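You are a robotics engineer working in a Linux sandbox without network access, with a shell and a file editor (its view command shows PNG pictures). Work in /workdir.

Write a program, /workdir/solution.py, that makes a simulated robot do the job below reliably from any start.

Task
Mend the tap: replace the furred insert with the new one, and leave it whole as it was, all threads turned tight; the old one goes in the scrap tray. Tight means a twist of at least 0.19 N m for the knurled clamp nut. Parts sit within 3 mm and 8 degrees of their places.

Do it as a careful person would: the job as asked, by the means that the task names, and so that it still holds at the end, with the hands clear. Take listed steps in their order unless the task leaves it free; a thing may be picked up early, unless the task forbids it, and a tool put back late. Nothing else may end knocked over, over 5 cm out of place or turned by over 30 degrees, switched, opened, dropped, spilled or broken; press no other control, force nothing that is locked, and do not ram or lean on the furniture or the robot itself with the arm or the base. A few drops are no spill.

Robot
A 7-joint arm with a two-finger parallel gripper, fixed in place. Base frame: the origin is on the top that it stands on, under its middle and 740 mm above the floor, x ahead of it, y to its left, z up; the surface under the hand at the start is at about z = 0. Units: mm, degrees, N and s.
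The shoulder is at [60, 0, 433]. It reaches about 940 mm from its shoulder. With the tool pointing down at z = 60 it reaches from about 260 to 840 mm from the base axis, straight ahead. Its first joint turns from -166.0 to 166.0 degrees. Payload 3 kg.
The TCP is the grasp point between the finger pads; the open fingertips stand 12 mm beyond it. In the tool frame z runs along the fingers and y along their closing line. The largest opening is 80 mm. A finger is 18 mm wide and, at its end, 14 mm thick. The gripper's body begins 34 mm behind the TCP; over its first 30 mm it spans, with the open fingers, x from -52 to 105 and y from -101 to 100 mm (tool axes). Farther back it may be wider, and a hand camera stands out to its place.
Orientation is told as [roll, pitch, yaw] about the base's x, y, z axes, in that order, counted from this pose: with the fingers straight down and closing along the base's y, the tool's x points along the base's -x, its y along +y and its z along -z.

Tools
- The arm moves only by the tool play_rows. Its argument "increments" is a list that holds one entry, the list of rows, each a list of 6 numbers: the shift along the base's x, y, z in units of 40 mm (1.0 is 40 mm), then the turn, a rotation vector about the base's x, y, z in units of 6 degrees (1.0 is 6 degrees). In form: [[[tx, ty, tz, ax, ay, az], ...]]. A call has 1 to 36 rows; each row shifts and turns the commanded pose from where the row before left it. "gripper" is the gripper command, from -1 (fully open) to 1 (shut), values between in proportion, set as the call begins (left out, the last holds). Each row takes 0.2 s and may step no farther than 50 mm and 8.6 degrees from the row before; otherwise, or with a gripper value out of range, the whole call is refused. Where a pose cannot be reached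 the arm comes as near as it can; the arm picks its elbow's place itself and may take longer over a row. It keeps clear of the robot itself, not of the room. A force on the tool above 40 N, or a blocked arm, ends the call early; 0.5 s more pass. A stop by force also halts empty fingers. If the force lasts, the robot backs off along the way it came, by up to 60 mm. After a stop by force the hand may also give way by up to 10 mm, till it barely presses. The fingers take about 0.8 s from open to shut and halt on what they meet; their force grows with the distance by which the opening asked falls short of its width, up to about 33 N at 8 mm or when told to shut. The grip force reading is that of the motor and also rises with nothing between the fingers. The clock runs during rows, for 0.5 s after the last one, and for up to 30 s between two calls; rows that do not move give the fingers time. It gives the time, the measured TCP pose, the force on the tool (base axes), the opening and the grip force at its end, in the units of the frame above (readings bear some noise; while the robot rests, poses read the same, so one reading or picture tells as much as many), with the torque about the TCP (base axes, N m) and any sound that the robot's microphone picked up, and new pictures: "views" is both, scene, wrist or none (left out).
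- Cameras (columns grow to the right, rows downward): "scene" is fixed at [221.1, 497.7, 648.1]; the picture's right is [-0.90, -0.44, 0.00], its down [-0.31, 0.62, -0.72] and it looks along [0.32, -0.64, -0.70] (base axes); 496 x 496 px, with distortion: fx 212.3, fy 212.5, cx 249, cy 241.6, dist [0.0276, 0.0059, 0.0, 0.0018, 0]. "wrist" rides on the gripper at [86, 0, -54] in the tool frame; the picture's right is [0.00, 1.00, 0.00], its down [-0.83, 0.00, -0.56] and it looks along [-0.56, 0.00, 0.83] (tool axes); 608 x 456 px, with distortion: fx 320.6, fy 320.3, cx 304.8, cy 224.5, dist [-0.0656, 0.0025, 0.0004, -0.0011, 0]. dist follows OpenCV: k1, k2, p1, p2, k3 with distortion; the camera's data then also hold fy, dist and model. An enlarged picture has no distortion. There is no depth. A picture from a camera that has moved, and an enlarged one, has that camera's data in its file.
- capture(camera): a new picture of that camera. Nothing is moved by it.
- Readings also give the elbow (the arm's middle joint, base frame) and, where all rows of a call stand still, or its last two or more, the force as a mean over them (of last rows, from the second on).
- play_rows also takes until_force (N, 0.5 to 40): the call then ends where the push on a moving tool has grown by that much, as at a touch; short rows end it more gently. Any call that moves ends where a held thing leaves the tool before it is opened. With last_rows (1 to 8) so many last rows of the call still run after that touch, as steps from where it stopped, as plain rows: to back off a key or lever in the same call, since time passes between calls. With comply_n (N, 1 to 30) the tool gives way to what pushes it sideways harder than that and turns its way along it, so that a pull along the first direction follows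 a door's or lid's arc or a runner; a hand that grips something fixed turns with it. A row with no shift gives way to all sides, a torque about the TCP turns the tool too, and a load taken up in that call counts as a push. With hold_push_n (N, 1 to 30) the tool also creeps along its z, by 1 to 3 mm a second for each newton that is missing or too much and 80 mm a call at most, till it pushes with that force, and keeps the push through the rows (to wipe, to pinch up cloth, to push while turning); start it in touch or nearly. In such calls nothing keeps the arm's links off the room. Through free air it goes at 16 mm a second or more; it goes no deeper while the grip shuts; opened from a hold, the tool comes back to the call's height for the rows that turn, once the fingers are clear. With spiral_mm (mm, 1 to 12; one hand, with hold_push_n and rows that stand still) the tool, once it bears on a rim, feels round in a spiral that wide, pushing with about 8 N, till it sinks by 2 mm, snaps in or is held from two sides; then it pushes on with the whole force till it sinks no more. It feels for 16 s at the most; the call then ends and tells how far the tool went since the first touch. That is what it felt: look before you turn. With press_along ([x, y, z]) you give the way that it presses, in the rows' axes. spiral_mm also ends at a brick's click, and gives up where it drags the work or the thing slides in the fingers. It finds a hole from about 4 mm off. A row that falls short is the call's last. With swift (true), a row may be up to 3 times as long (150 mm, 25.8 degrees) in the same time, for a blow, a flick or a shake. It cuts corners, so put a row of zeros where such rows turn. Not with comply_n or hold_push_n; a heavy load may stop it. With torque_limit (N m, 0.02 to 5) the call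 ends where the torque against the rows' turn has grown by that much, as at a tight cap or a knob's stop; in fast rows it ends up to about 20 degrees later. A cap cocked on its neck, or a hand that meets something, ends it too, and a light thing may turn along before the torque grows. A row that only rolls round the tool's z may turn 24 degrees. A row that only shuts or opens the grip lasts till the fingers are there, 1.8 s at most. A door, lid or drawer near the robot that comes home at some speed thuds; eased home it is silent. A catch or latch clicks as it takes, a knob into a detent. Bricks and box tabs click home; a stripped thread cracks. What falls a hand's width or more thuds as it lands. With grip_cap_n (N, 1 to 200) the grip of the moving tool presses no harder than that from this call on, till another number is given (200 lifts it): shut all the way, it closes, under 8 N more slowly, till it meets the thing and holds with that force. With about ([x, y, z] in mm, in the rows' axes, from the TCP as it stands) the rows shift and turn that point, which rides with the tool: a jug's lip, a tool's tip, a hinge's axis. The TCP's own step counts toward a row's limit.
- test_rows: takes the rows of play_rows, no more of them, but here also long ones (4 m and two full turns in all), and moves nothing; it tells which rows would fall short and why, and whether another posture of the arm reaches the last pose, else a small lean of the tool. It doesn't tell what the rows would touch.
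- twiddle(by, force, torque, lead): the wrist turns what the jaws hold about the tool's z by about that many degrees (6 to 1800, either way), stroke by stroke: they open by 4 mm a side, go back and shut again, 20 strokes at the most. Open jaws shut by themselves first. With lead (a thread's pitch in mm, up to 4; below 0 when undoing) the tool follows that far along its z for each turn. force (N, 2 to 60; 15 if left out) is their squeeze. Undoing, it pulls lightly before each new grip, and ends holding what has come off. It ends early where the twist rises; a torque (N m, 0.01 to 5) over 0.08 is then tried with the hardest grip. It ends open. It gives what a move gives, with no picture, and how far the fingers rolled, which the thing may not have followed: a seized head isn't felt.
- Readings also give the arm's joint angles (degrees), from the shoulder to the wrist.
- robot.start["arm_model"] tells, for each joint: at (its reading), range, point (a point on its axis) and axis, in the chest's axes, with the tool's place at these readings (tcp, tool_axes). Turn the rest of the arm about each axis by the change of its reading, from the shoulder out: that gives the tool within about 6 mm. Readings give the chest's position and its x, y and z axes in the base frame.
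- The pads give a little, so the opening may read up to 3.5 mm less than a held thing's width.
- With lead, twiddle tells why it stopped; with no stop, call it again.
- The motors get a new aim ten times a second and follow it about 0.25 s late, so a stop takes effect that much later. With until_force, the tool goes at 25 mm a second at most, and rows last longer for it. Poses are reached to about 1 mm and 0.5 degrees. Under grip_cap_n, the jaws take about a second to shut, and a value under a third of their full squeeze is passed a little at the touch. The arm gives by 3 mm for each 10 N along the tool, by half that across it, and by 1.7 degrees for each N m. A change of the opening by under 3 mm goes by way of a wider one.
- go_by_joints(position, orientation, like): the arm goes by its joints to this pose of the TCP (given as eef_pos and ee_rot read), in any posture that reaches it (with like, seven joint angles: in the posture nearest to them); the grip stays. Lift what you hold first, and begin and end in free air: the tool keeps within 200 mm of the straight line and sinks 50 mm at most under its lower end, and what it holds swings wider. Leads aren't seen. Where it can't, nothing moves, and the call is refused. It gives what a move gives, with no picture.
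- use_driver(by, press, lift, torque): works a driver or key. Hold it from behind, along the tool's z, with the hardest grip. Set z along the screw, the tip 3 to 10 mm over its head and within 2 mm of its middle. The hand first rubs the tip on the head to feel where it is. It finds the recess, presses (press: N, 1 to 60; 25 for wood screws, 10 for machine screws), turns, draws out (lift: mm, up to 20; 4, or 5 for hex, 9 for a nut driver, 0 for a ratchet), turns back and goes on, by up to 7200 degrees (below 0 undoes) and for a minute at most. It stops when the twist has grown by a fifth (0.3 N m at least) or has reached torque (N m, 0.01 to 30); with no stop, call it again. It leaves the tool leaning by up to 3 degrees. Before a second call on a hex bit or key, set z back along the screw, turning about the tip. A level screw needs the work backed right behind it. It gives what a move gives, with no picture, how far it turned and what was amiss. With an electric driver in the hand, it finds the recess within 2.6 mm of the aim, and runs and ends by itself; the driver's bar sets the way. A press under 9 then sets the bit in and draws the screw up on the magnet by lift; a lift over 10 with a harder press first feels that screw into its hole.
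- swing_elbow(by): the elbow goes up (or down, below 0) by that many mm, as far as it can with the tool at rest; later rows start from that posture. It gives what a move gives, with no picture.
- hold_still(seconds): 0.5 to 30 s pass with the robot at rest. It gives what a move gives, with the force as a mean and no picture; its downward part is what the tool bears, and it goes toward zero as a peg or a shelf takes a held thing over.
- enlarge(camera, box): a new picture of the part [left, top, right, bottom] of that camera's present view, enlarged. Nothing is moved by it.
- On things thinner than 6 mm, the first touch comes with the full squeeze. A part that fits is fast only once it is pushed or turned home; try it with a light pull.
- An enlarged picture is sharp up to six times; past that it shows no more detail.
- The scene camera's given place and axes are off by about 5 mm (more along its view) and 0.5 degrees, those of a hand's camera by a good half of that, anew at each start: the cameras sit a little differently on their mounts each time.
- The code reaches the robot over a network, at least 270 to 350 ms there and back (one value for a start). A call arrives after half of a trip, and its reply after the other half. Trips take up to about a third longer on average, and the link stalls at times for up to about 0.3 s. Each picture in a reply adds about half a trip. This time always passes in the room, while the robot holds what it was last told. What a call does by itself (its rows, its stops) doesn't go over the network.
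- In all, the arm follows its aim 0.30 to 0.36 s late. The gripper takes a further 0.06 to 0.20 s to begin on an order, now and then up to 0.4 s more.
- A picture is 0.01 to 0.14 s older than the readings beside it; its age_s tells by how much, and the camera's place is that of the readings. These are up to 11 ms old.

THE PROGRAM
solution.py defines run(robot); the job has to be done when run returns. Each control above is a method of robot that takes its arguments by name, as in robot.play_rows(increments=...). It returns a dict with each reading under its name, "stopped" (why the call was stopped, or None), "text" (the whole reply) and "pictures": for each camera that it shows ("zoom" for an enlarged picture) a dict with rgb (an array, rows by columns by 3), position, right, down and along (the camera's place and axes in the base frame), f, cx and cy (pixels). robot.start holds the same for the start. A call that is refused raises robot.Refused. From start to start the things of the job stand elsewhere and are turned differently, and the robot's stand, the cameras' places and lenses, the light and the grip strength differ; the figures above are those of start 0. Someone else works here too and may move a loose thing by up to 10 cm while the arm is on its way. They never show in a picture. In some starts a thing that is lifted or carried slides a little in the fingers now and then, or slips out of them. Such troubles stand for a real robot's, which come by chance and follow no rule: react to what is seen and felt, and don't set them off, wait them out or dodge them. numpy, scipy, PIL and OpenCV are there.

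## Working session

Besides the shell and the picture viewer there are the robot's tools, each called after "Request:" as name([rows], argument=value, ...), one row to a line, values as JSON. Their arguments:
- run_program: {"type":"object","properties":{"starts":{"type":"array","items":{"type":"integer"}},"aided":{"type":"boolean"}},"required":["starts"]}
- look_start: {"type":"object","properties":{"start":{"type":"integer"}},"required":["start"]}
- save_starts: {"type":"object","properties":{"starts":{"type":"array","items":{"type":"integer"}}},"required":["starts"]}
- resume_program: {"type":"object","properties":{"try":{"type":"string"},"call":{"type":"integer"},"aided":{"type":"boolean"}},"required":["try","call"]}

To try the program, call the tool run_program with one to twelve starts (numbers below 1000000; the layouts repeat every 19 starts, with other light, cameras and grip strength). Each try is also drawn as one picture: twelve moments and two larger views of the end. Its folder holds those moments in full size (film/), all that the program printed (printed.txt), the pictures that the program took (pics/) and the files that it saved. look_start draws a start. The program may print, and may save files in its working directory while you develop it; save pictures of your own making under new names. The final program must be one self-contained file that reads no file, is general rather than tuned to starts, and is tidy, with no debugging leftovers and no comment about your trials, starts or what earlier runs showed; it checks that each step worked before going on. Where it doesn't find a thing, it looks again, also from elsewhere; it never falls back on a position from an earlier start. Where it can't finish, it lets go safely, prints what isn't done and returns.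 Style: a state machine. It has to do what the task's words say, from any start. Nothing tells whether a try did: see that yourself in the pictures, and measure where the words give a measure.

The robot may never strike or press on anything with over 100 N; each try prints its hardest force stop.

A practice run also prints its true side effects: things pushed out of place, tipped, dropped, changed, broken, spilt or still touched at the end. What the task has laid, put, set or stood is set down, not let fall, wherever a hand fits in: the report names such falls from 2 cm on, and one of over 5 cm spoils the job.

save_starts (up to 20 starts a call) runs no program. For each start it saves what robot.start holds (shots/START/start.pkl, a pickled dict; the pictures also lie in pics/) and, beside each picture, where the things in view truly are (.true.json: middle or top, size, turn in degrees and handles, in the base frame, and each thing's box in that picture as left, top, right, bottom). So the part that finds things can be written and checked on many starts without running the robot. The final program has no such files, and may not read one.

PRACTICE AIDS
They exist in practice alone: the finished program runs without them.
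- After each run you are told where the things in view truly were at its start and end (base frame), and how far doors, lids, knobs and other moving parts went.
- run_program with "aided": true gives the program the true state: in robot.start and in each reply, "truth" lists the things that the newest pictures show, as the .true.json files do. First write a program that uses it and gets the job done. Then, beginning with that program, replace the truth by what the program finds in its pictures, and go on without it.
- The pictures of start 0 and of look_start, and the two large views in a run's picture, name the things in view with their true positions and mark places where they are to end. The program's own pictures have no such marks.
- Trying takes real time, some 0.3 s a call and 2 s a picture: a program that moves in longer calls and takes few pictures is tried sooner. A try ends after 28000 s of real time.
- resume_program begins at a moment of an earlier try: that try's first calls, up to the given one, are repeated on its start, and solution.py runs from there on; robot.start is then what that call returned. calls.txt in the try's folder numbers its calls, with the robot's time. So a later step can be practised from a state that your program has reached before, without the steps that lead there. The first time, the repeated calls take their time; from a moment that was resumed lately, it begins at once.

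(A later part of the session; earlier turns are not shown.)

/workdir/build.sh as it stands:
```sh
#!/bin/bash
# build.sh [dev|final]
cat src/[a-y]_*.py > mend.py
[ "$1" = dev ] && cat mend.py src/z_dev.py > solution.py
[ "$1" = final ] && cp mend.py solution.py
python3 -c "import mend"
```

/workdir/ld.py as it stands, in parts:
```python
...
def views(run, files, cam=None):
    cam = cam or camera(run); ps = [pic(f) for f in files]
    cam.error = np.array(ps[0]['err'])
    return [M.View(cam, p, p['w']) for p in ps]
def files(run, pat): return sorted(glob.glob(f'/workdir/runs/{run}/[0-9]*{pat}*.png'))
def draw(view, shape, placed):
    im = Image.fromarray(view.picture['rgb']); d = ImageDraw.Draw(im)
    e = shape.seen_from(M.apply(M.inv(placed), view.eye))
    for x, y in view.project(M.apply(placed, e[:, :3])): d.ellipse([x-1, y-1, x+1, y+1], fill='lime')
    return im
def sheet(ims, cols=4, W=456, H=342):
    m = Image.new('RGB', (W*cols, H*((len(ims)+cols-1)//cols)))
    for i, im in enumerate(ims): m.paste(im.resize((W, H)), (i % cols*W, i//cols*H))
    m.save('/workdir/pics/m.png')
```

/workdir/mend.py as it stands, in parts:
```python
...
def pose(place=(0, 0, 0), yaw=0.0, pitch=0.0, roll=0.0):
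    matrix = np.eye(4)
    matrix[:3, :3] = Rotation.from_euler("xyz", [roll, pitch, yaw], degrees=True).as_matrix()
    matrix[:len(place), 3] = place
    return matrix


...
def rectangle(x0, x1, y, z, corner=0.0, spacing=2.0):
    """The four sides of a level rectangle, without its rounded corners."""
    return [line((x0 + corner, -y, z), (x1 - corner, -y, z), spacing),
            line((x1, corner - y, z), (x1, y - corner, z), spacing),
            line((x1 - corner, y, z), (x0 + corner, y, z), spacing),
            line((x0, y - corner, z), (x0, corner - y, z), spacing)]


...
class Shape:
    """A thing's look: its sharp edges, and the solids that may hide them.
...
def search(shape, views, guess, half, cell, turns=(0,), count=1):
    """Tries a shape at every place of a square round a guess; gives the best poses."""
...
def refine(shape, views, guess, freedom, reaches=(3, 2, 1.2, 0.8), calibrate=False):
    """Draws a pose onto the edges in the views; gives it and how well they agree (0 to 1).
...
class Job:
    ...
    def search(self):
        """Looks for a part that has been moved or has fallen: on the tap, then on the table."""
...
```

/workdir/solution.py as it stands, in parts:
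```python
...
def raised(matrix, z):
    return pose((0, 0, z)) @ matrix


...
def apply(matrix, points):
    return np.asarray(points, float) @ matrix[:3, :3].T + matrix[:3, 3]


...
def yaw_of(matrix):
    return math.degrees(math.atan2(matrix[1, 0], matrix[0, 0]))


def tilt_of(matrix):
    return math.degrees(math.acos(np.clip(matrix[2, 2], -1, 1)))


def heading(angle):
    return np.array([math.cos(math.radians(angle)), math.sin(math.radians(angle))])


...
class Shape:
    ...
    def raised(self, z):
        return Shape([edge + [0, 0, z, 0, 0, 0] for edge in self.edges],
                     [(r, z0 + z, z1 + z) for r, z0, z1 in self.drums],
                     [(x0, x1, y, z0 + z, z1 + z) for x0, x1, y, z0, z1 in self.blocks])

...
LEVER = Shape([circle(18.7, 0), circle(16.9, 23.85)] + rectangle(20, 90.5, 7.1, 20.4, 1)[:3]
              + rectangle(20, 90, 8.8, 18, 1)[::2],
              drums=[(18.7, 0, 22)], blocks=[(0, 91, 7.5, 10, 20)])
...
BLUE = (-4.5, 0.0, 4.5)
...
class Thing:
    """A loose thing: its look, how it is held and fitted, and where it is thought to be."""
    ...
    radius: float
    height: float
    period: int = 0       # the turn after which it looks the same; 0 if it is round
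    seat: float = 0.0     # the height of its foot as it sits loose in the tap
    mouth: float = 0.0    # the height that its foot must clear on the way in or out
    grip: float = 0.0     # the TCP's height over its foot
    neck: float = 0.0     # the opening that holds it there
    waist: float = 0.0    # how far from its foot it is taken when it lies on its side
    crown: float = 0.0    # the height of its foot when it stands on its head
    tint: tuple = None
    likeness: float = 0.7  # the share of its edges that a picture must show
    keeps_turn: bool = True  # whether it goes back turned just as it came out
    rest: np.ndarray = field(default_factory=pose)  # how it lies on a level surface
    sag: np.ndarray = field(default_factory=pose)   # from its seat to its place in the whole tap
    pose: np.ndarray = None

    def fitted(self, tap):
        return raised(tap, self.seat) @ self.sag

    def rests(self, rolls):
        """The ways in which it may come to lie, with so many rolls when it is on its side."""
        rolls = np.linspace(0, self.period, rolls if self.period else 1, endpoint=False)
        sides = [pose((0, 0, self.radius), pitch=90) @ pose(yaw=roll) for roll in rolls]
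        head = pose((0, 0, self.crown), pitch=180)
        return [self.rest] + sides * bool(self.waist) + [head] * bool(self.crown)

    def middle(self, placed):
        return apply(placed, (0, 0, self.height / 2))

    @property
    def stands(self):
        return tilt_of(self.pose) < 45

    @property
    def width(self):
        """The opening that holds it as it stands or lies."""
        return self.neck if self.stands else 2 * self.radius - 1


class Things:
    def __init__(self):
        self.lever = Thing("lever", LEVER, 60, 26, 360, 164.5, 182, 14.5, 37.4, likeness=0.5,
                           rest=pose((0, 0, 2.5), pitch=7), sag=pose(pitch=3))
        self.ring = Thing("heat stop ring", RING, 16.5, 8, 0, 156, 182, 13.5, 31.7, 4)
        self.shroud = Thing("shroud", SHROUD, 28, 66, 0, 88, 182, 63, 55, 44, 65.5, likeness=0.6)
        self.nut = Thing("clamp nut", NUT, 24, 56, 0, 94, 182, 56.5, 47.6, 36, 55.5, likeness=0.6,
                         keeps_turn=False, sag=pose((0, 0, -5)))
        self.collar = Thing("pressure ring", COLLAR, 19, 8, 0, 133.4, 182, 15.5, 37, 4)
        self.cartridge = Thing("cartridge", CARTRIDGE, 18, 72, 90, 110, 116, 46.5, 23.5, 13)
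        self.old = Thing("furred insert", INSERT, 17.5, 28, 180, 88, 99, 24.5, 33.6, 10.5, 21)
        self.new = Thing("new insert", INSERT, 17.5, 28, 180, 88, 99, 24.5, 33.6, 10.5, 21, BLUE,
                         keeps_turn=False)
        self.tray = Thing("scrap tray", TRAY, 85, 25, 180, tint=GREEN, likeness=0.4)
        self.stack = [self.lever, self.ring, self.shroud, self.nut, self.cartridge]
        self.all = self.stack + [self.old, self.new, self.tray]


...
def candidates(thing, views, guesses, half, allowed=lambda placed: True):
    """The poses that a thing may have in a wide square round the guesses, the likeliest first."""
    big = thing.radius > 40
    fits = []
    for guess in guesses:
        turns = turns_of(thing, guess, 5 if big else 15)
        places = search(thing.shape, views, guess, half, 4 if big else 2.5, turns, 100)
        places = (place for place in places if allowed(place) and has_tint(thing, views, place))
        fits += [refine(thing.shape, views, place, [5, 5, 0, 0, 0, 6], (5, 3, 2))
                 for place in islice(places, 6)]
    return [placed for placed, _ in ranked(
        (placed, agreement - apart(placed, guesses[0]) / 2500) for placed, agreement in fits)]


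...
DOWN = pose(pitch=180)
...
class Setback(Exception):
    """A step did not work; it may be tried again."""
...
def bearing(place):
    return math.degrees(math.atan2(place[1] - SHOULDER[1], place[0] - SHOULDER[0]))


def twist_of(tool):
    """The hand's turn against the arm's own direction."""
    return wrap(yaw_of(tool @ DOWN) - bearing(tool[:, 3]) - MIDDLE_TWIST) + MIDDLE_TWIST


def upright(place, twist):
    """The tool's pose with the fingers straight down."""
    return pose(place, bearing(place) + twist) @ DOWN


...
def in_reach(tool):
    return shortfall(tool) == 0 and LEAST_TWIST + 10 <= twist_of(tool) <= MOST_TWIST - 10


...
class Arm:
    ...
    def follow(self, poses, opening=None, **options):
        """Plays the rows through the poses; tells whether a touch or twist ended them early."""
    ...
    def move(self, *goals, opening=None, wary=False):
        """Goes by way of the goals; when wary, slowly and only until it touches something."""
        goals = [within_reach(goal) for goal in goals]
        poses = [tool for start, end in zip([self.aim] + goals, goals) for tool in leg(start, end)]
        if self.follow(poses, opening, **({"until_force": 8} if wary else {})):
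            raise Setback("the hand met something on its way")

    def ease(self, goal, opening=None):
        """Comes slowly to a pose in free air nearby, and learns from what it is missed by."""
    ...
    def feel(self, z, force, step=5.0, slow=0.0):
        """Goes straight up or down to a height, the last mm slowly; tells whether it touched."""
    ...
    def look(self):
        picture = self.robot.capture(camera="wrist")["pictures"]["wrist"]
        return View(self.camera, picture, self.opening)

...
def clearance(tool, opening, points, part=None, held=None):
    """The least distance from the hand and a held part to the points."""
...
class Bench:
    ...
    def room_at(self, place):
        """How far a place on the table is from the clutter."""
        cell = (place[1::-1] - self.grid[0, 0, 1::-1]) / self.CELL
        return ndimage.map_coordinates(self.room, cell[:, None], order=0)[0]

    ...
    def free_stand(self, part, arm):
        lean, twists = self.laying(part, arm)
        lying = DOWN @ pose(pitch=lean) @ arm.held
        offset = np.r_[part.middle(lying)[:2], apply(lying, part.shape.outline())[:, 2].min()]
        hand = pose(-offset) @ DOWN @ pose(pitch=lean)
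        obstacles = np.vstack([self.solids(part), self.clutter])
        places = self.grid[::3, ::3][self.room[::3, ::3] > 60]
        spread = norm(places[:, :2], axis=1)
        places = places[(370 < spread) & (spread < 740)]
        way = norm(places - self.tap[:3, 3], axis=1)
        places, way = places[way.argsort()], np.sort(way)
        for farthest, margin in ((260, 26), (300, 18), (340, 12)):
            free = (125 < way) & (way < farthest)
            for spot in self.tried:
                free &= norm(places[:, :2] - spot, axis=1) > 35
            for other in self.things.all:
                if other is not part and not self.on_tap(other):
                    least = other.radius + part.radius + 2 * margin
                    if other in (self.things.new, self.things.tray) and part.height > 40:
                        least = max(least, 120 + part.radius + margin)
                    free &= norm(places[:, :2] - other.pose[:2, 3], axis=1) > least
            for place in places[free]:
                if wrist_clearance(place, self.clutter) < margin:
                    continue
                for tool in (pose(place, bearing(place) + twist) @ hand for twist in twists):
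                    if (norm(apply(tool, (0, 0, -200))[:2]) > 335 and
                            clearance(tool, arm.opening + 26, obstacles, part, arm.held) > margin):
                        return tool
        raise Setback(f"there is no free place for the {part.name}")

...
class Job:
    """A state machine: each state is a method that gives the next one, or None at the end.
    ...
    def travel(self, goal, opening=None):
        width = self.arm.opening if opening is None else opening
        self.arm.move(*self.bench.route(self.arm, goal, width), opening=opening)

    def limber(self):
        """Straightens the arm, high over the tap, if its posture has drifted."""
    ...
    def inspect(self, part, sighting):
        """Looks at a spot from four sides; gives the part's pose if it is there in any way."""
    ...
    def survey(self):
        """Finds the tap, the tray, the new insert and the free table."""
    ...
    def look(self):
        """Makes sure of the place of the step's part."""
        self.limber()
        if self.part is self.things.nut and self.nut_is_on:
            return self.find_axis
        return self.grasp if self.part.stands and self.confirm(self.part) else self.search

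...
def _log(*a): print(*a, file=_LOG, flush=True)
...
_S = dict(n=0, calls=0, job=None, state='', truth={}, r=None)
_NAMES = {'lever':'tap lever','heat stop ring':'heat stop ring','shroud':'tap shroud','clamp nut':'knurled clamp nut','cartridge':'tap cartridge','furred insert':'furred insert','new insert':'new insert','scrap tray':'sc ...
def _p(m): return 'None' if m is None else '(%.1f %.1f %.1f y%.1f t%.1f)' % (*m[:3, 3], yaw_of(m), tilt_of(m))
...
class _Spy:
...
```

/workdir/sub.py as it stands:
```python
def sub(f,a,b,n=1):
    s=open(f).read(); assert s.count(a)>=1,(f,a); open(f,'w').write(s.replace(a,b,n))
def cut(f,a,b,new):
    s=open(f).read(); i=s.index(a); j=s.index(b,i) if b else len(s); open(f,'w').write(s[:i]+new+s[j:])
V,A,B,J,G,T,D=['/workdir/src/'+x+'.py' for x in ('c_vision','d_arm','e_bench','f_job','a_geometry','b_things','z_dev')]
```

```bash
cd /workdir; python3 - <<'E'
from ld import *
run='035_start3'
fs=files(run,'search_leverz')
fs=[f for f in fs if f.split('/')[-1][:3] in ('029','030','031','032')]
vs=views(run,fs)
L=M.LEVER+M.Shape(M.rectangle(20,90,7.1,10.5,1)[::2])
best=[]
for roll in (90,-90):
    g=M.pose((412,269,0))@M.pose((0,0,18.7),pitch=6.3)@M.pose(roll=roll)
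    for sh in (M.LEVER,L):
        for p in M.search(sh,vs,g,28,1.5,np.arange(0,360,6),2):
            q,a=M.refine(sh,vs,p,[2,2,3,0,0,4]); q2,a2=M.refine(sh,vs,q,[3,3,5,8,8,4],(5,4,3,2,1.2))
            print(roll,sh is L,q[:3,3],round(a,2),round(a2,2)); best.append((a2,q2))
q=max(best,key=lambda b:b[0])[1]; print(q)
sheet([draw(v,L,q) for v in vs],2,608,456)
E
```

```text
90 False [401.27 273.67  18.41] 0.35 0.36
90 False [394.41 278.15  20.26] 0.32 0.43
90 True [401.3  273.73  18.73] 0.36 0.37
90 True [431.39 295.98  20.15] 0.18 0.23
-90 False [424.18 266.79  18.3 ] 0.58 0.59
-90 False [438.12 289.07  17.37] 0.25 0.29
-90 True [424.17 266.77  18.4 ] 0.58 0.72
-90 True [395.08 242.79  17.35] 0.2 0.21
[[  0.34  -0.01  -0.94 424.36]
 [  0.94  -0.02   0.34 267.03]
 [ -0.02  -1.     0.    18.4 ]
 [  0.     0.     0.     1.  ]]
```

View /workdir/pics/m.png

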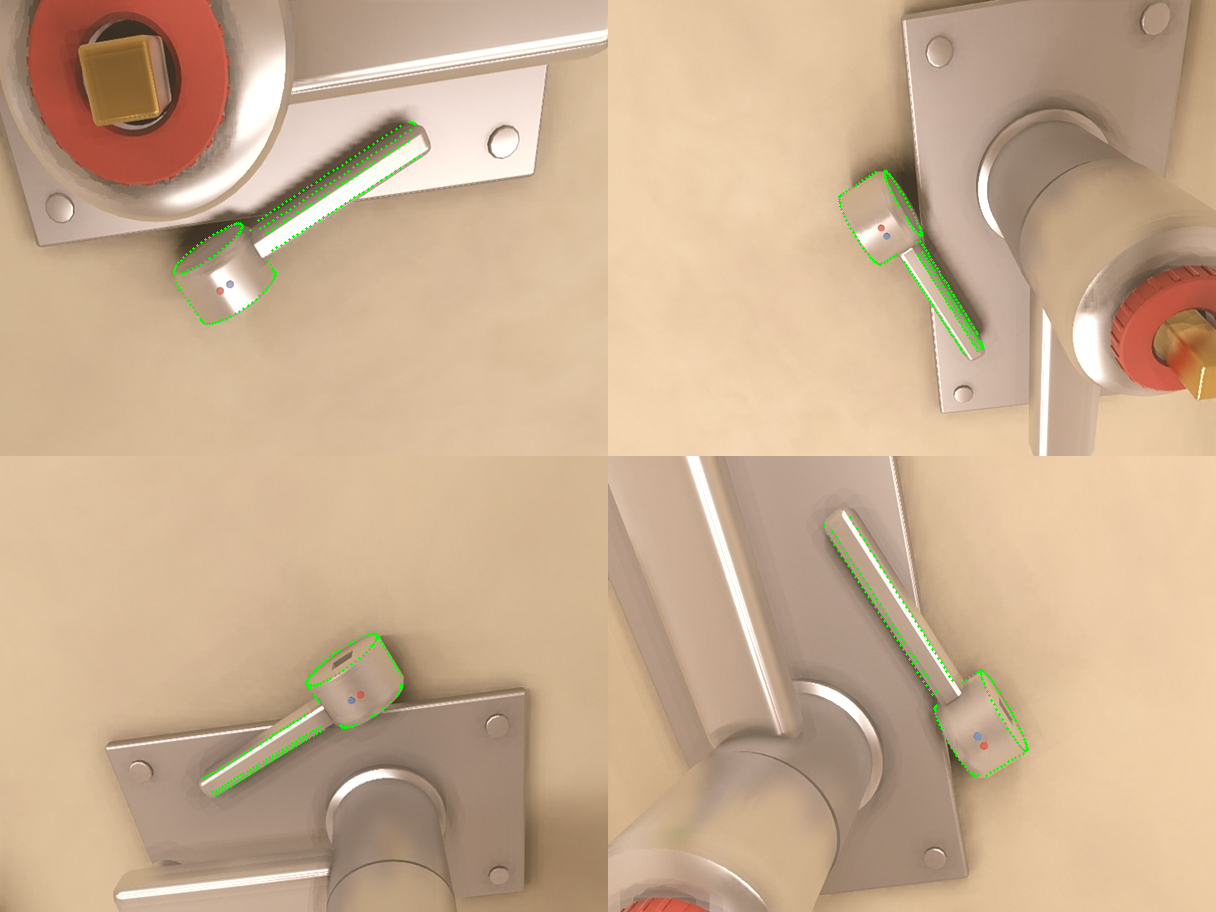

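```bash
cd /workdir; cp -r src src_v3; python3 - <<'E'
from sub import *
sub(T,"    crown: float = 0.0    # the height of its foot when it stands on its head\n","    crown: float = 0.0    # the height of its foot when it stands on its head\n    handle: float = 0.0   # the room that its handle adds to its radius\n")
sub(T,'''        sides = [pose((0, 0, self.radius), pitch=90) @ pose(yaw=roll) for roll in rolls]
''','''        sides = [pose((0, 0, self.radius), pitch=90) @ pose(yaw=roll)
                 for roll in ((-84, 84) if self.handle else rolls)]
''')
sub(T,'''Thing("lever", LEVER, 60, 26, 360, 164.5, 182, 14.5, 37.4, likeness=0.5,
                           rest=''','''Thing("lever", LEVER, 18.7, 26, 360, 164.5, 182, 14.5, 37.4, 12, 25, 41,
                           likeness=0.5, rest=''')
sub(T,'''    @property
    def stands(self):''','''    @property
    def extent(self):
        return self.radius + self.handle

    @property
    def stands(self):''')
sub(V,"big = thing.radius > 40","big = thing.extent > 40")
sub(B,"least = other.radius + part.radius + 2 * margin","least = other.extent + part.extent + 2 * margin")
sub(B,"least = max(least, 120 + part.radius + margin)","least = max(least, 120 + part.extent + margin)")
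E
cat > exp1.py <<'E'

import random
_rng = random.Random(0)
def _arc(part, pivot, H, depth, com, turn, lean, s=8):
    last = math.degrees(math.atan2(depth, com)) + 14
    tips = [apply(pose(pitch=a), (-s, 0, H)) for a in np.linspace(0, last, int(H * math.radians(last) / 2.2))]
    tips += [tips[-1] + (4 * i, 0, i) for i in range(1, 7)]
    hand = pose(pitch=lean) @ pose((9, 0, 12), turn) @ DOWN
    return [pivot @ pose(tip) @ hand for tip in tips]
def _tip(job, part, way, gap, press, lean):
    arm, bench = job.arm, job.bench
    axis = part.pose[:3, 2]
    if abs(axis[2]) > 0.7:
        H = part.crown if axis[2] < 0 else {'lever': 24.5, 'shroud': 63, 'clamp nut': 55.5, 'cartridge': 71, 'new insert': 21}[part.name]
        pivot = pose(part.pose[:2, 3], way) @ pose((part.radius, 0, 0)); depth, com = part.radius, part.height / 2; gap = 0
        s = 18 if part.name == 'cartridge' else 6
    else:
        pivot = pose(part.pose[:2, 3], math.degrees(math.atan2(-axis[1], -axis[0]))); H = 2 * part.radius; s = 8
        depth, com = min(part.height / 2, 28 if part.name == 'cartridge' else 99), part.radius
        H -= part.radius - math.sqrt(part.radius ** 2 - gap ** 2 / 4)
    opts = [_arc(part, pivot, H, depth, com, turn, lean, s) for turn in (180, 0)]
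    solids = bench.solids(part)
    path = max(opts, key=lambda p: 100 * in_reach(p[0]) + min(clearance(p[0], gap, solids), clearance(p[-1], gap, solids), 8) - 0.001 * opts.index(p) if False else 100 * in_reach(p[0]) + min(clearance(p[0], gap, solids), clearance(p[-1], gap, solids), 8) + 0.01 * (p is opts[0]))
    room = min(clearance(path[0], gap, solids), clearance(path[-1], gap, solids))
    _log('    TIP', part.name, 'gap', gap, 'press', press, 'lean', lean, 'cam ahead', path is opts[0], 'twist %.0f room %.0f' % (twist_of(path[0]), room), _p(path[0] @ DOWN))
    if room < 0: raise Setback('no room to tip')
    job.travel(raised(path[0], 35), gap)
    arm.ease(raised(path[0], 14))
    arm.feel(path[0][2, 3] - 10, 3, step=2)
    sink = arm.tool[2, 3] - path[0][2, 3]
    _log('    touched at', round(sink, 1))
    arm.follow([raised(t, sink - press) for t in path[:1] + path])
    arm.move(raised(arm.aim, 130), opening=80)
    arm.look(); arm.move(upright(raised(arm.aim, 60)[:3, 3], twist_of(arm.aim))); arm.look()
    t = _S['truth'][_NAMES[part.name]]
    print('TIP', part.name, 'from %.0f' % tilt_of(part.pose), 'gap %.0f press' % gap, press, 'lean', lean, 'cam', path is opts[0], 'sink %.1f' % sink, '->', t['tilt'], t['centre'])
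    part.pose = pivot @ pose(pitch=90) @ inv(pivot) @ part.pose
def _find(job, part):
    found = job.inspect(part, part.pose)
    if found is None:
        t = _S['truth'][_NAMES[part.name]]
        found = job.inspect(part, pose(t['centre'][:2]))
    if found is None: raise Setback('lost')
    part.pose = found
def _trial(job, part):
    _S['state'] = 'tip'
    gap, press, lean = _S['par']
    out = bearing(part.pose[:, 3]); solids = job.bench.solids(part)
    ways = [yaw_of(part.pose) + a for a in (90, -90)] if part.handle else range(0, 360, 30)
    way = max(ways, key=lambda w: min(norm(solids[:, :2] - part.pose[:2, 3] - 50 * heading(w), axis=1).min(), 90) + 0.2 * min(job.bench.room_at(part.pose[:3, 3] + np.r_[60 * heading(w), 0]), 100) + _rng.random() * 5)
    try:
        _tip(job, part, way, 0, press, 0)
        for _ in range(3):
            job.limber(); _find(job, part)
            if part.stands: break
            _tip(job, part, way, gap * part.radius, press, lean)
    except Setback as e: print('TRIAL', part.name, e); job.arm.feel(job.arm.aim[2, 3] + 80, 15)
_advance = Job.advance
def _a(self):
    part = self.part
    if part.name in ('lever', 'shroud', 'clamp nut', 'cartridge'): _trial(self, part)
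    if part.name == 'cartridge': _trial(self, self.things.new); return None
    return _advance(self)
Job.advance = _a
_run = run
def run(robot):
    _rng.seed(int(robot.start['pictures']['wrist']['rgb'].sum()))
    _S['par'] = (_rng.choice((0, 0.9)), _rng.choice((1.2, 2.5)), _rng.choice((0, 12)))
    _run(robot)
E
./build.sh dev; cat exp1.py >> solution.py; python3 -m py_compile solution.py
```

```text
(no output)
```

Request:
run_program(starts=[0,1,2,4,5,6,7,8,9,10], aided=true)

```text
start 0: the program ran to its end; ended at 46 s after 27 calls; force stops 0; side effects: none; picture: runs/036_start0/film.png
truly, at the start (base frame, mm): new insert middle [592.0, 452.0, 14.0], turned -59.0 degrees; tap shroud middle [426.0, 253.0, 121.0], turned 45.0 degrees; heat stop ring middle [425.0, 253.0, 160.0], turned 45.0 degrees; tap lever middle [452.0, 279.0, 176.0], turned 45.0 degrees; scrap tray top [695.0, 272.0, 4.0], turned -80.0 degrees; leaflet middle [484.0, 585.0, 133.0], turned 37.0 degrees
truly, at the end (base frame, mm): new insert middle [592.0, 452.0, 14.0], turned -59.0 degrees; tap shroud middle [426.0, 253.0, 121.0], turned 45.0 degrees; tap lever middle [452.0, 279.0, 176.0], turned 45.0 degrees; scrap tray top [695.0, 272.0, 4.0], turned -80.0 degrees; scrap tray middle [695.0, 272.0, 13.0], turned -80.0 degrees; leaflet middle [484.0, 585.0, 133.0], turned 37.0 degrees
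 line 1620, in run
    try: job.run()
         ~~~~~~~^^
  File "solution.py", line 1166, in run
    state = state()
  File "solution.py", line 1593, in g
    try: return f(self)
                ~^^^^^^
  File "solution.py", line 1281, in survey
    places = candidates(thing, self.views + near, [pose(tap[:2, 3])], 480)
  File "solution.py", line 522, in candidates
    big = thing.extent > 40
          ^^^^^^^^^^^^
  File "solution.py", line 252, in extent
    return self.radius + self.handle
           ~~~~~~~~~~~~^~~~~~~~~~~~~
TypeError: unsupported operand type(s) for +: 'float' and 'tuple'

end 45.0 calls 27 left 12

start 1: the program ran to its end; ended at 48 s after 27 calls; force stops 0; side effects: none; picture: runs/036_start1/film.png
truly, at the start (base frame, mm): new insert middle [435.0, -280.0, 14.0], turned 18.0 degrees; tap shroud middle [383.0, -494.0, 121.0], turned 135.0 degrees; heat stop ring middle [383.0, -494.0, 160.0], turned 135.0 degrees; tap lever middle [357.0, -467.0, 176.0], turned 135.0 degrees; scrap tray top [309.0, -179.0, 4.0], turned -122.0 degrees
truly, at the end (base frame, mm): new insert middle [435.0, -280.0, 14.0], turned 18.0 degrees; tap shroud middle [383.0, -494.0, 121.0], turned 135.0 degrees; heat stop ring middle [383.0, -494.0, 160.0], turned 135.0 degrees; tap lever middle [357.0, -467.0, 176.0], turned 135.0 degrees; scrap tray top [309.0, -179.0, 4.0], turned -122.0 degrees; leaflet middle [48.0, -539.0, 133.0], turned 126.0 degrees; scrap tray middle [309.0, -179.0, 13.0], turned -122.0 degrees
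 line 1620, in run
    try: job.run()
         ~~~~~~~^^
  File "solution.py", line 1166, in run
    state = state()
  File "solution.py", line 1593, in g
    try: return f(self)
                ~^^^^^^
  File "solution.py", line 1281, in survey
    places = candidates(thing, self.views + near, [pose(tap[:2, 3])], 480)
  File "solution.py", line 522, in candidates
    big = thing.extent > 40
          ^^^^^^^^^^^^
  File "solution.py", line 252, in extent
    return self.radius + self.handle
           ~~~~~~~~~~~~^~~~~~~~~~~~~
TypeError: unsupported operand type(s) for +: 'float' and 'tuple'

end 47.7 calls 27 left 12

start 2: the program ran to its end; ended at 47 s after 27 calls; force stops 0; side effects: none; picture: runs/036_start2/film.png
truly, at the start (base frame, mm): new insert middle [335.0, 77.0, 14.0], turned -111.0 degrees; tap shroud middle [570.0, -78.0, 121.0], turned 180.0 degrees; heat stop ring middle [570.0, -78.0, 160.0], turned -180.0 degrees; tap lever middle [533.0, -78.0, 176.0], turned 180.0 degrees; scrap tray top [260.0, -108.0, 4.0], turned 180.0 degrees
truly, at the end (base frame, mm): new insert middle [335.0, 77.0, 14.0], turned -111.0 degrees; tap shroud middle [570.0, -78.0, 121.0], turned 180.0 degrees; heat stop ring middle [570.0, -78.0, 160.0], turned -180.0 degrees; tap lever middle [533.0, -78.0, 176.0], turned 180.0 degrees; scrap tray top [260.0, -108.0, 4.0], turned 180.0 degrees; leaflet middle [327.0, -308.0, 133.0], turned 177.0 degrees; scrap tray middle [260.0, -108.0, 13.0], turned 180.0 degrees
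 line 1620, in run
    try: job.run()
         ~~~~~~~^^
  File "solution.py", line 1166, in run
    state = state()
  File "solution.py", line 1593, in g
    try: return f(self)
                ~^^^^^^
  File "solution.py", line 1281, in survey
    places = candidates(thing, self.views + near, [pose(tap[:2, 3])], 480)
  File "solution.py", line 522, in candidates
    big = thing.extent > 40
          ^^^^^^^^^^^^
  File "solution.py", line 252, in extent
    return self.radius + self.handle
           ~~~~~~~~~~~~^~~~~~~~~~~~~
TypeError: unsupported operand type(s) for +: 'float' and 'tuple'

end 46.6 calls 27 left 12

start 4: the program ran to its end; ended at 47 s after 27 calls; force stops 0; side effects: none; picture: runs/036_start4/film.png
truly, at the start (base frame, mm): new insert middle [332.0, -108.0, 14.0], turned -124.0 degrees; tap shroud middle [419.0, -458.0, 121.0], turned 135.0 degrees; tap lever middle [393.0, -432.0, 176.0], turned 135.0 degrees; scrap tray top [419.0, -254.0, 4.0], turned 82.0 degrees
truly, at the end (base frame, mm): new insert middle [332.0, -108.0, 14.0], turned -124.0 degrees; tap shroud middle [419.0, -458.0, 121.0], turned 135.0 degrees; heat stop ring middle [419.0, -458.0, 160.0], turned 135.0 degrees; tap lever middle [393.0, -432.0, 176.0], turned 135.0 degrees; scrap tray top [419.0, -254.0, 4.0], turned 82.0 degrees; scrap tray middle [419.0, -254.0, 13.0], turned 82.0 degrees
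 line 1620, in run
    try: job.run()
         ~~~~~~~^^
  File "solution.py", line 1166, in run
    state = state()
  File "solution.py", line 1593, in g
    try: return f(self)
                ~^^^^^^
  File "solution.py", line 1281, in survey
    places = candidates(thing, self.views + near, [pose(tap[:2, 3])], 480)
  File "solution.py", line 522, in candidates
    big = thing.extent > 40
          ^^^^^^^^^^^^
  File "solution.py", line 252, in extent
    return self.radius + self.handle
           ~~~~~~~~~~~~^~~~~~~~~~~~~
TypeError: unsupported operand type(s) for +: 'float' and 'tuple'

end 45.9 calls 27 left 12

start 5: the program ran to its end; ended at 48 s after 27 calls; force stops 0; side effects: none; picture: runs/036_start5/film.png
truly, at the start (base frame, mm): new insert middle [71.0, 600.0, 14.0], turned 70.0 degrees; tap shroud middle [143.0, 536.0, 121.0], turned 45.0 degrees; heat stop ring middle [143.0, 536.0, 160.0], turned 45.0 degrees; tap lever middle [169.0, 562.0, 176.0], turned 45.0 degrees; scrap tray top [341.0, 776.0, 4.0], turned 45.0 degrees
truly, at the end (base frame, mm): new insert middle [71.0, 600.0, 14.0], turned 70.0 degrees; tap shroud middle [143.0, 536.0, 121.0], turned 45.0 degrees; heat stop ring middle [143.0, 536.0, 160.0], turned 45.0 degrees; tap lever middle [169.0, 562.0, 176.0], turned 45.0 degrees; scrap tray top [341.0, 776.0, 4.0], turned 45.0 degrees; scrap tray middle [341.0, 776.0, 13.0], turned 45.0 degrees; leaflet middle [180.0, 902.0, 133.0], turned 51.0 degrees
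 line 1620, in run
    try: job.run()
         ~~~~~~~^^
  File "solution.py", line 1166, in run
    state = state()
  File "solution.py", line 1593, in g
    try: return f(self)
                ~^^^^^^
  File "solution.py", line 1281, in survey
    places = candidates(thing, self.views + near, [pose(tap[:2, 3])], 480)
  File "solution.py", line 522, in candidates
    big = thing.extent > 40
          ^^^^^^^^^^^^
  File "solution.py", line 252, in extent
    return self.radius + self.handle
           ~~~~~~~~~~~~^~~~~~~~~~~~~
TypeError: unsupported operand type(s) for +: 'float' and 'tuple'

end 47.4 calls 27 left 12

start 6: the program ran to its end; ended at 48 s after 27 calls; force stops 0; side effects: none; picture: runs/036_start6/film.png
truly, at the start (base frame, mm): new insert middle [431.0, -175.0, 14.0], turned 51.0 degrees; tap shroud middle [454.0, -423.0, 121.0], turned 135.0 degrees; heat stop ring middle [454.0, -423.0, 160.0], turned 135.0 degrees; tap lever middle [428.0, -397.0, 176.0], turned 135.0 degrees; scrap tray top [214.0, -225.0, 4.0], turned 135.0 degrees; leaflet middle [85.0, -428.0, 133.0], turned 154.0 degrees
truly, at the end (base frame, mm): new insert middle [431.0, -175.0, 14.0], turned 51.0 degrees; tap shroud middle [454.0, -423.0, 121.0], turned 135.0 degrees; heat stop ring middle [454.0, -423.0, 160.0], turned 135.0 degrees; tap lever middle [428.0, -397.0, 176.0], turned 135.0 degrees; scrap tray top [214.0, -225.0, 4.0], turned 135.0 degrees; scrap tray middle [214.0, -225.0, 13.0], turned 135.0 degrees; leaflet middle [85.0, -428.0, 133.0], turned 154.0 degrees
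 line 1620, in run
    try: job.run()
         ~~~~~~~^^
  File "solution.py", line 1166, in run
    state = state()
  File "solution.py", line 1593, in g
    try: return f(self)
                ~^^^^^^
  File "solution.py", line 1281, in survey
    places = candidates(thing, self.views + near, [pose(tap[:2, 3])], 480)
  File "solution.py", line 522, in candidates
    big = thing.extent > 40
          ^^^^^^^^^^^^
  File "solution.py", line 252, in extent
    return self.radius + self.handle
           ~~~~~~~~~~~~^~~~~~~~~~~~~
TypeError: unsupported operand type(s) for +: 'float' and 'tuple'

end 47.4 calls 27 left 12

start 7: the program ran to its end; ended at 46 s after 27 calls; force stops 0; side effects: none; picture: runs/036_start7/film.png
truly, at the start (base frame, mm): new insert middle [343.0, 496.0, 14.0], turned -122.0 degrees; tap shroud middle [423.0, 383.0, 121.0], turned -135.0 degrees; heat stop ring middle [423.0, 383.0, 160.0], turned -135.0 degrees; tap lever middle [397.0, 357.0, 176.0], turned -135.0 degrees; scrap tray top [225.0, 143.0, 4.0], turned -135.0 degrees; leaflet middle [454.0, -43.0, 133.0], turned -140.0 degrees
truly, at the end (base frame, mm): new insert middle [343.0, 496.0, 14.0], turned -122.0 degrees; tap shroud middle [423.0, 383.0, 121.0], turned -135.0 degrees; heat stop ring middle [423.0, 383.0, 160.0], turned -135.0 degrees; tap lever middle [397.0, 357.0, 176.0], turned -135.0 degrees; scrap tray top [225.0, 143.0, 4.0], turned -135.0 degrees; scrap tray middle [225.0, 143.0, 13.0], turned -135.0 degrees
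 line 1620, in run
    try: job.run()
         ~~~~~~~^^
  File "solution.py", line 1166, in run
    state = state()
  File "solution.py", line 1593, in g
    try: return f(self)
                ~^^^^^^
  File "solution.py", line 1281, in survey
    places = candidates(thing, self.views + near, [pose(tap[:2, 3])], 480)
  File "solution.py", line 522, in candidates
    big = thing.extent > 40
          ^^^^^^^^^^^^
  File "solution.py", line 252, in extent
    return self.radius + self.handle
           ~~~~~~~~~~~~^~~~~~~~~~~~~
TypeError: unsupported operand type(s) for +: 'float' and 'tuple'

end 45.1 calls 27 left 12

start 8: the program ran to its end; ended at 45 s after 27 calls; force stops 0; side effects: none; picture: runs/036_start8/film.png
truly, at the start (base frame, mm): new insert middle [244.0, 434.0, 14.0], turned 134.0 degrees; tap shroud middle [278.0, 620.0, 121.0], turned -90.0 degrees; heat stop ring middle [278.0, 620.0, 160.0], turned -90.0 degrees; tap lever middle [278.0, 583.0, 176.0], turned -90.0 degrees; scrap tray top [308.0, 310.0, 4.0], turned -90.0 degrees
truly, at the end (base frame, mm): new insert middle [244.0, 434.0, 14.0], turned 134.0 degrees; tap shroud middle [278.0, 620.0, 121.0], turned -90.0 degrees; heat stop ring middle [278.0, 620.0, 160.0], turned -90.0 degrees; tap lever middle [278.0, 583.0, 176.0], turned -90.0 degrees; scrap tray top [308.0, 310.0, 4.0], turned -90.0 degrees; scrap tray middle [308.0, 310.0, 13.0], turned -90.0 degrees
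 line 1620, in run
    try: job.run()
         ~~~~~~~^^
  File "solution.py", line 1166, in run
    state = state()
  File "solution.py", line 1593, in g
    try: return f(self)
                ~^^^^^^
  File "solution.py", line 1281, in survey
    places = candidates(thing, self.views + near, [pose(tap[:2, 3])], 480)
  File "solution.py", line 522, in candidates
    big = thing.extent > 40
          ^^^^^^^^^^^^
  File "solution.py", line 252, in extent
    return self.radius + self.handle
           ~~~~~~~~~~~~^~~~~~~~~~~~~
TypeError: unsupported operand type(s) for +: 'float' and 'tuple'

end 44.2 calls 27 left 12

start 9: the program ran to its end; ended at 47 s after 27 calls; force stops 0; side effects: none; picture: runs/036_start9/film.png
truly, at the start (base frame, mm): new insert middle [581.0, 458.0, 14.0], turned 153.0 degrees; tap shroud middle [284.0, 395.0, 121.0], turned 45.0 degrees; tap lever middle [310.0, 421.0, 176.0], turned 45.0 degrees; scrap tray top [482.0, 635.0, 4.0], turned 45.0 degrees
truly, at the end (base frame, mm): new insert middle [581.0, 458.0, 14.0], turned 153.0 degrees; tap shroud middle [284.0, 395.0, 121.0], turned 45.0 degrees; tap lever middle [310.0, 421.0, 176.0], turned 45.0 degrees; scrap tray top [482.0, 635.0, 4.0], turned 45.0 degrees; leaflet middle [194.0, 684.0, 133.0], turned 59.0 degrees; scrap tray middle [482.0, 635.0, 13.0], turned 45.0 degrees
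 line 1620, in run
    try: job.run()
         ~~~~~~~^^
  File "solution.py", line 1166, in run
    state = state()
  File "solution.py", line 1593, in g
    try: return f(self)
                ~^^^^^^
  File "solution.py", line 1281, in survey
    places = candidates(thing, self.views + near, [pose(tap[:2, 3])], 480)
  File "solution.py", line 522, in candidates
    big = thing.extent > 40
          ^^^^^^^^^^^^
  File "solution.py", line 252, in extent
    return self.radius + self.handle
           ~~~~~~~~~~~~^~~~~~~~~~~~~
TypeError: unsupported operand type(s) for +: 'float' and 'tuple'

end 46.4 calls 27 left 12

start 10: the program ran to its end; ended at 48 s after 27 calls; force stops 0; side effects: none; picture: runs/036_start10/film.png
truly, at the start (base frame, mm): new insert middle [512.0, 261.0, 14.0], turned -48.0 degrees; tap shroud middle [635.0, 171.0, 121.0], turned -135.0 degrees; heat stop ring middle [635.0, 171.0, 160.0], turned -135.0 degrees; tap lever middle [609.0, 145.0, 176.0], turned -135.0 degrees; scrap tray top [437.0, -69.0, 4.0], turned -135.0 degrees
truly, at the end (base frame, mm): new insert middle [512.0, 261.0, 14.0], turned -48.0 degrees; tap shroud middle [635.0, 171.0, 121.0], turned -135.0 degrees; heat stop ring middle [635.0, 171.0, 160.0], turned -135.0 degrees; tap lever middle [609.0, 145.0, 176.0], turned -135.0 degrees; scrap tray top [437.0, -69.0, 4.0], turned -135.0 degrees; scrap tray middle [437.0, -69.0, 13.0], turned -135.0 degrees; leaflet middle [662.0, -193.0, 133.0], turned -121.0 degrees
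 line 1620, in run
    try: job.run()
         ~~~~~~~^^
  File "solution.py", line 1166, in run
    state = state()
  File "solution.py", line 1593, in g
    try: return f(self)
                ~^^^^^^
  File "solution.py", line 1281, in survey
    places = candidates(thing, self.views + near, [pose(tap[:2, 3])], 480)
  File "solution.py", line 522, in candidates
    big = thing.extent > 40
          ^^^^^^^^^^^^
  File "solution.py", line 252, in extent
    return self.radius + self.handle
           ~~~~~~~~~~~~^~~~~~~~~~~~~
TypeError: unsupported operand type(s) for +: 'float' and 'tuple'

end 47.5 calls 27 left 12
```

```bash
cd /workdir; python3 - <<'E'
from sub import *
sub(T,'''10.5, 21, BLUE,
                         keeps_turn=False)''','''10.5, 21,
                         tint=BLUE, keeps_turn=False)''')
E
cat > fake.py <<'E'
"""A kinematic stand-in for smoke tests: replays a run's survey pictures, then follows rows."""
import json, glob, numpy as np, importlib, sys, os
from PIL import Image
from scipy.spatial.transform import Rotation as R
def load(f):
    d = json.load(open(f[:-4] + '.json')); d['rgb'] = np.array(Image.open(f).convert('RGB')); return d
class Fake:
    class Refused(Exception): pass
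    def __init__(s, run):
        s.pics = [load(f) for f in sorted(glob.glob(f'/workdir/runs/{run}/0*survey*.png'))]; s.i = 0
        p = s.pics[0]; s.p = np.array(p['eef'], float); s.R = R.from_euler('xyz', p['rot'], degrees=True); s.w = 80.; s.width = None
        s.truth = list(p['truth'].values())
        s.start = s.reply(); s.start['pictures'] = {'wrist': p}
    def reply(s, stopped=None):
        return dict(eef_pos=s.p.tolist(), ee_rot=s.R.as_euler('xyz', degrees=True).tolist(), grip_width=s.w, moment=[0, 0, 0], contact_force=[0, 0, 0], finger_force=0, time=0, stopped=stopped, text='every row', **{'joint angles': [0, 0, 0, 130, 0, 30, 0]})
    def play_rows(s, increments, gripper=None, **k):
        rows = np.array(increments[0]); assert len(rows) <= 36 and np.linalg.norm(rows[:, :3], axis=1).max() <= 1.25
        touch = k.get('until_force', 9) <= 4
        for r in rows[:len(rows) - 4 * touch]: s.p = s.p + 40 * r[:3]; s.R = R.from_rotvec(6 * r[3:], degrees=True) * s.R
        if gripper is not None: s.w = (1 - gripper) * 40
        if 'grip_cap_n' in k and s.width: s.w = s.width()
        return s.reply('touch' if touch else None)
    def test_rows(s, **k): return s.reply()
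    def capture(s, **k):
        p = s.pics[min(s.i, len(s.pics) - 1)]; s.i += 1
        return dict(s.reply(), pictures={'wrist': p, 'zoom': p}, truth=list(p['truth'].values()))
    enlarge = capture
E
./build.sh dev; cat exp1.py >> solution.py; mkdir -p /tmp/w; cp solution.py /tmp/w/sol.py; cp fake.py /tmp/w/; cd /tmp/w; python3 - <<'E'
import sol as M, fake, numpy as np
r=fake.Fake('035_start2'); job=M._S['job']=M.Job(M._Spy(r)); M._S['par']=(0.9,1.2,12)
job.survey()
M._S['truth'].update({n:dict(centre=[0,0,0],tilt=0,yaw=0) for n in M._NAMES.values()})
job.inspect=lambda part,s: part.pose
for part in job.things.stack+[job.things.new]:
    if part.name=='heat stop ring': continue
    part.pose=M.pose((560,160,0),30)@part.rest
    M._trial(job,part); part.pose=part.fitted(job.bench.tap)
E
cd /workdir
```

```text
TIP lever from 7 gap 0 press 1.2 lean 0 cam False sink -2.6 -> 3 [533.0, -78.0, 176.0]
TIP lever from 90 gap 17 press 1.2 lean 12 cam True sink -2.6 -> 3 [533.0, -78.0, 176.0]
TIP shroud from 0 gap 0 press 1.2 lean 0 cam True sink -2.6 -> 0 [570.0, -78.0, 121.0]
TIP shroud from 90 gap 25 press 1.2 lean 12 cam False sink -3.1 -> 0 [570.0, -78.0, 121.0]
TIP clamp nut from 0 gap 0 press 1.2 lean 0 cam False sink -2.6 -> 0 [0, 0, 0]
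TIP clamp nut from 90 gap 22 press 1.2 lean 12 cam True sink -2.6 -> 0 [0, 0, 0]
TIP cartridge from 0 gap 0 press 1.2 lean 0 cam False sink -2.6 -> 0 [0, 0, 0]
TIP cartridge from 90 gap 16 press 1.2 lean 12 cam True sink -2.6 -> 0 [0, 0, 0]
TIP new insert from 0 gap 0 press 1.2 lean 0 cam True sink -2.6 -> 0 [335.0, 77.0, 14.0]
TIP new insert from 90 gap 16 press 1.2 lean 12 cam True sink -2.6 -> 0 [335.0, 77.0, 14.0]
```

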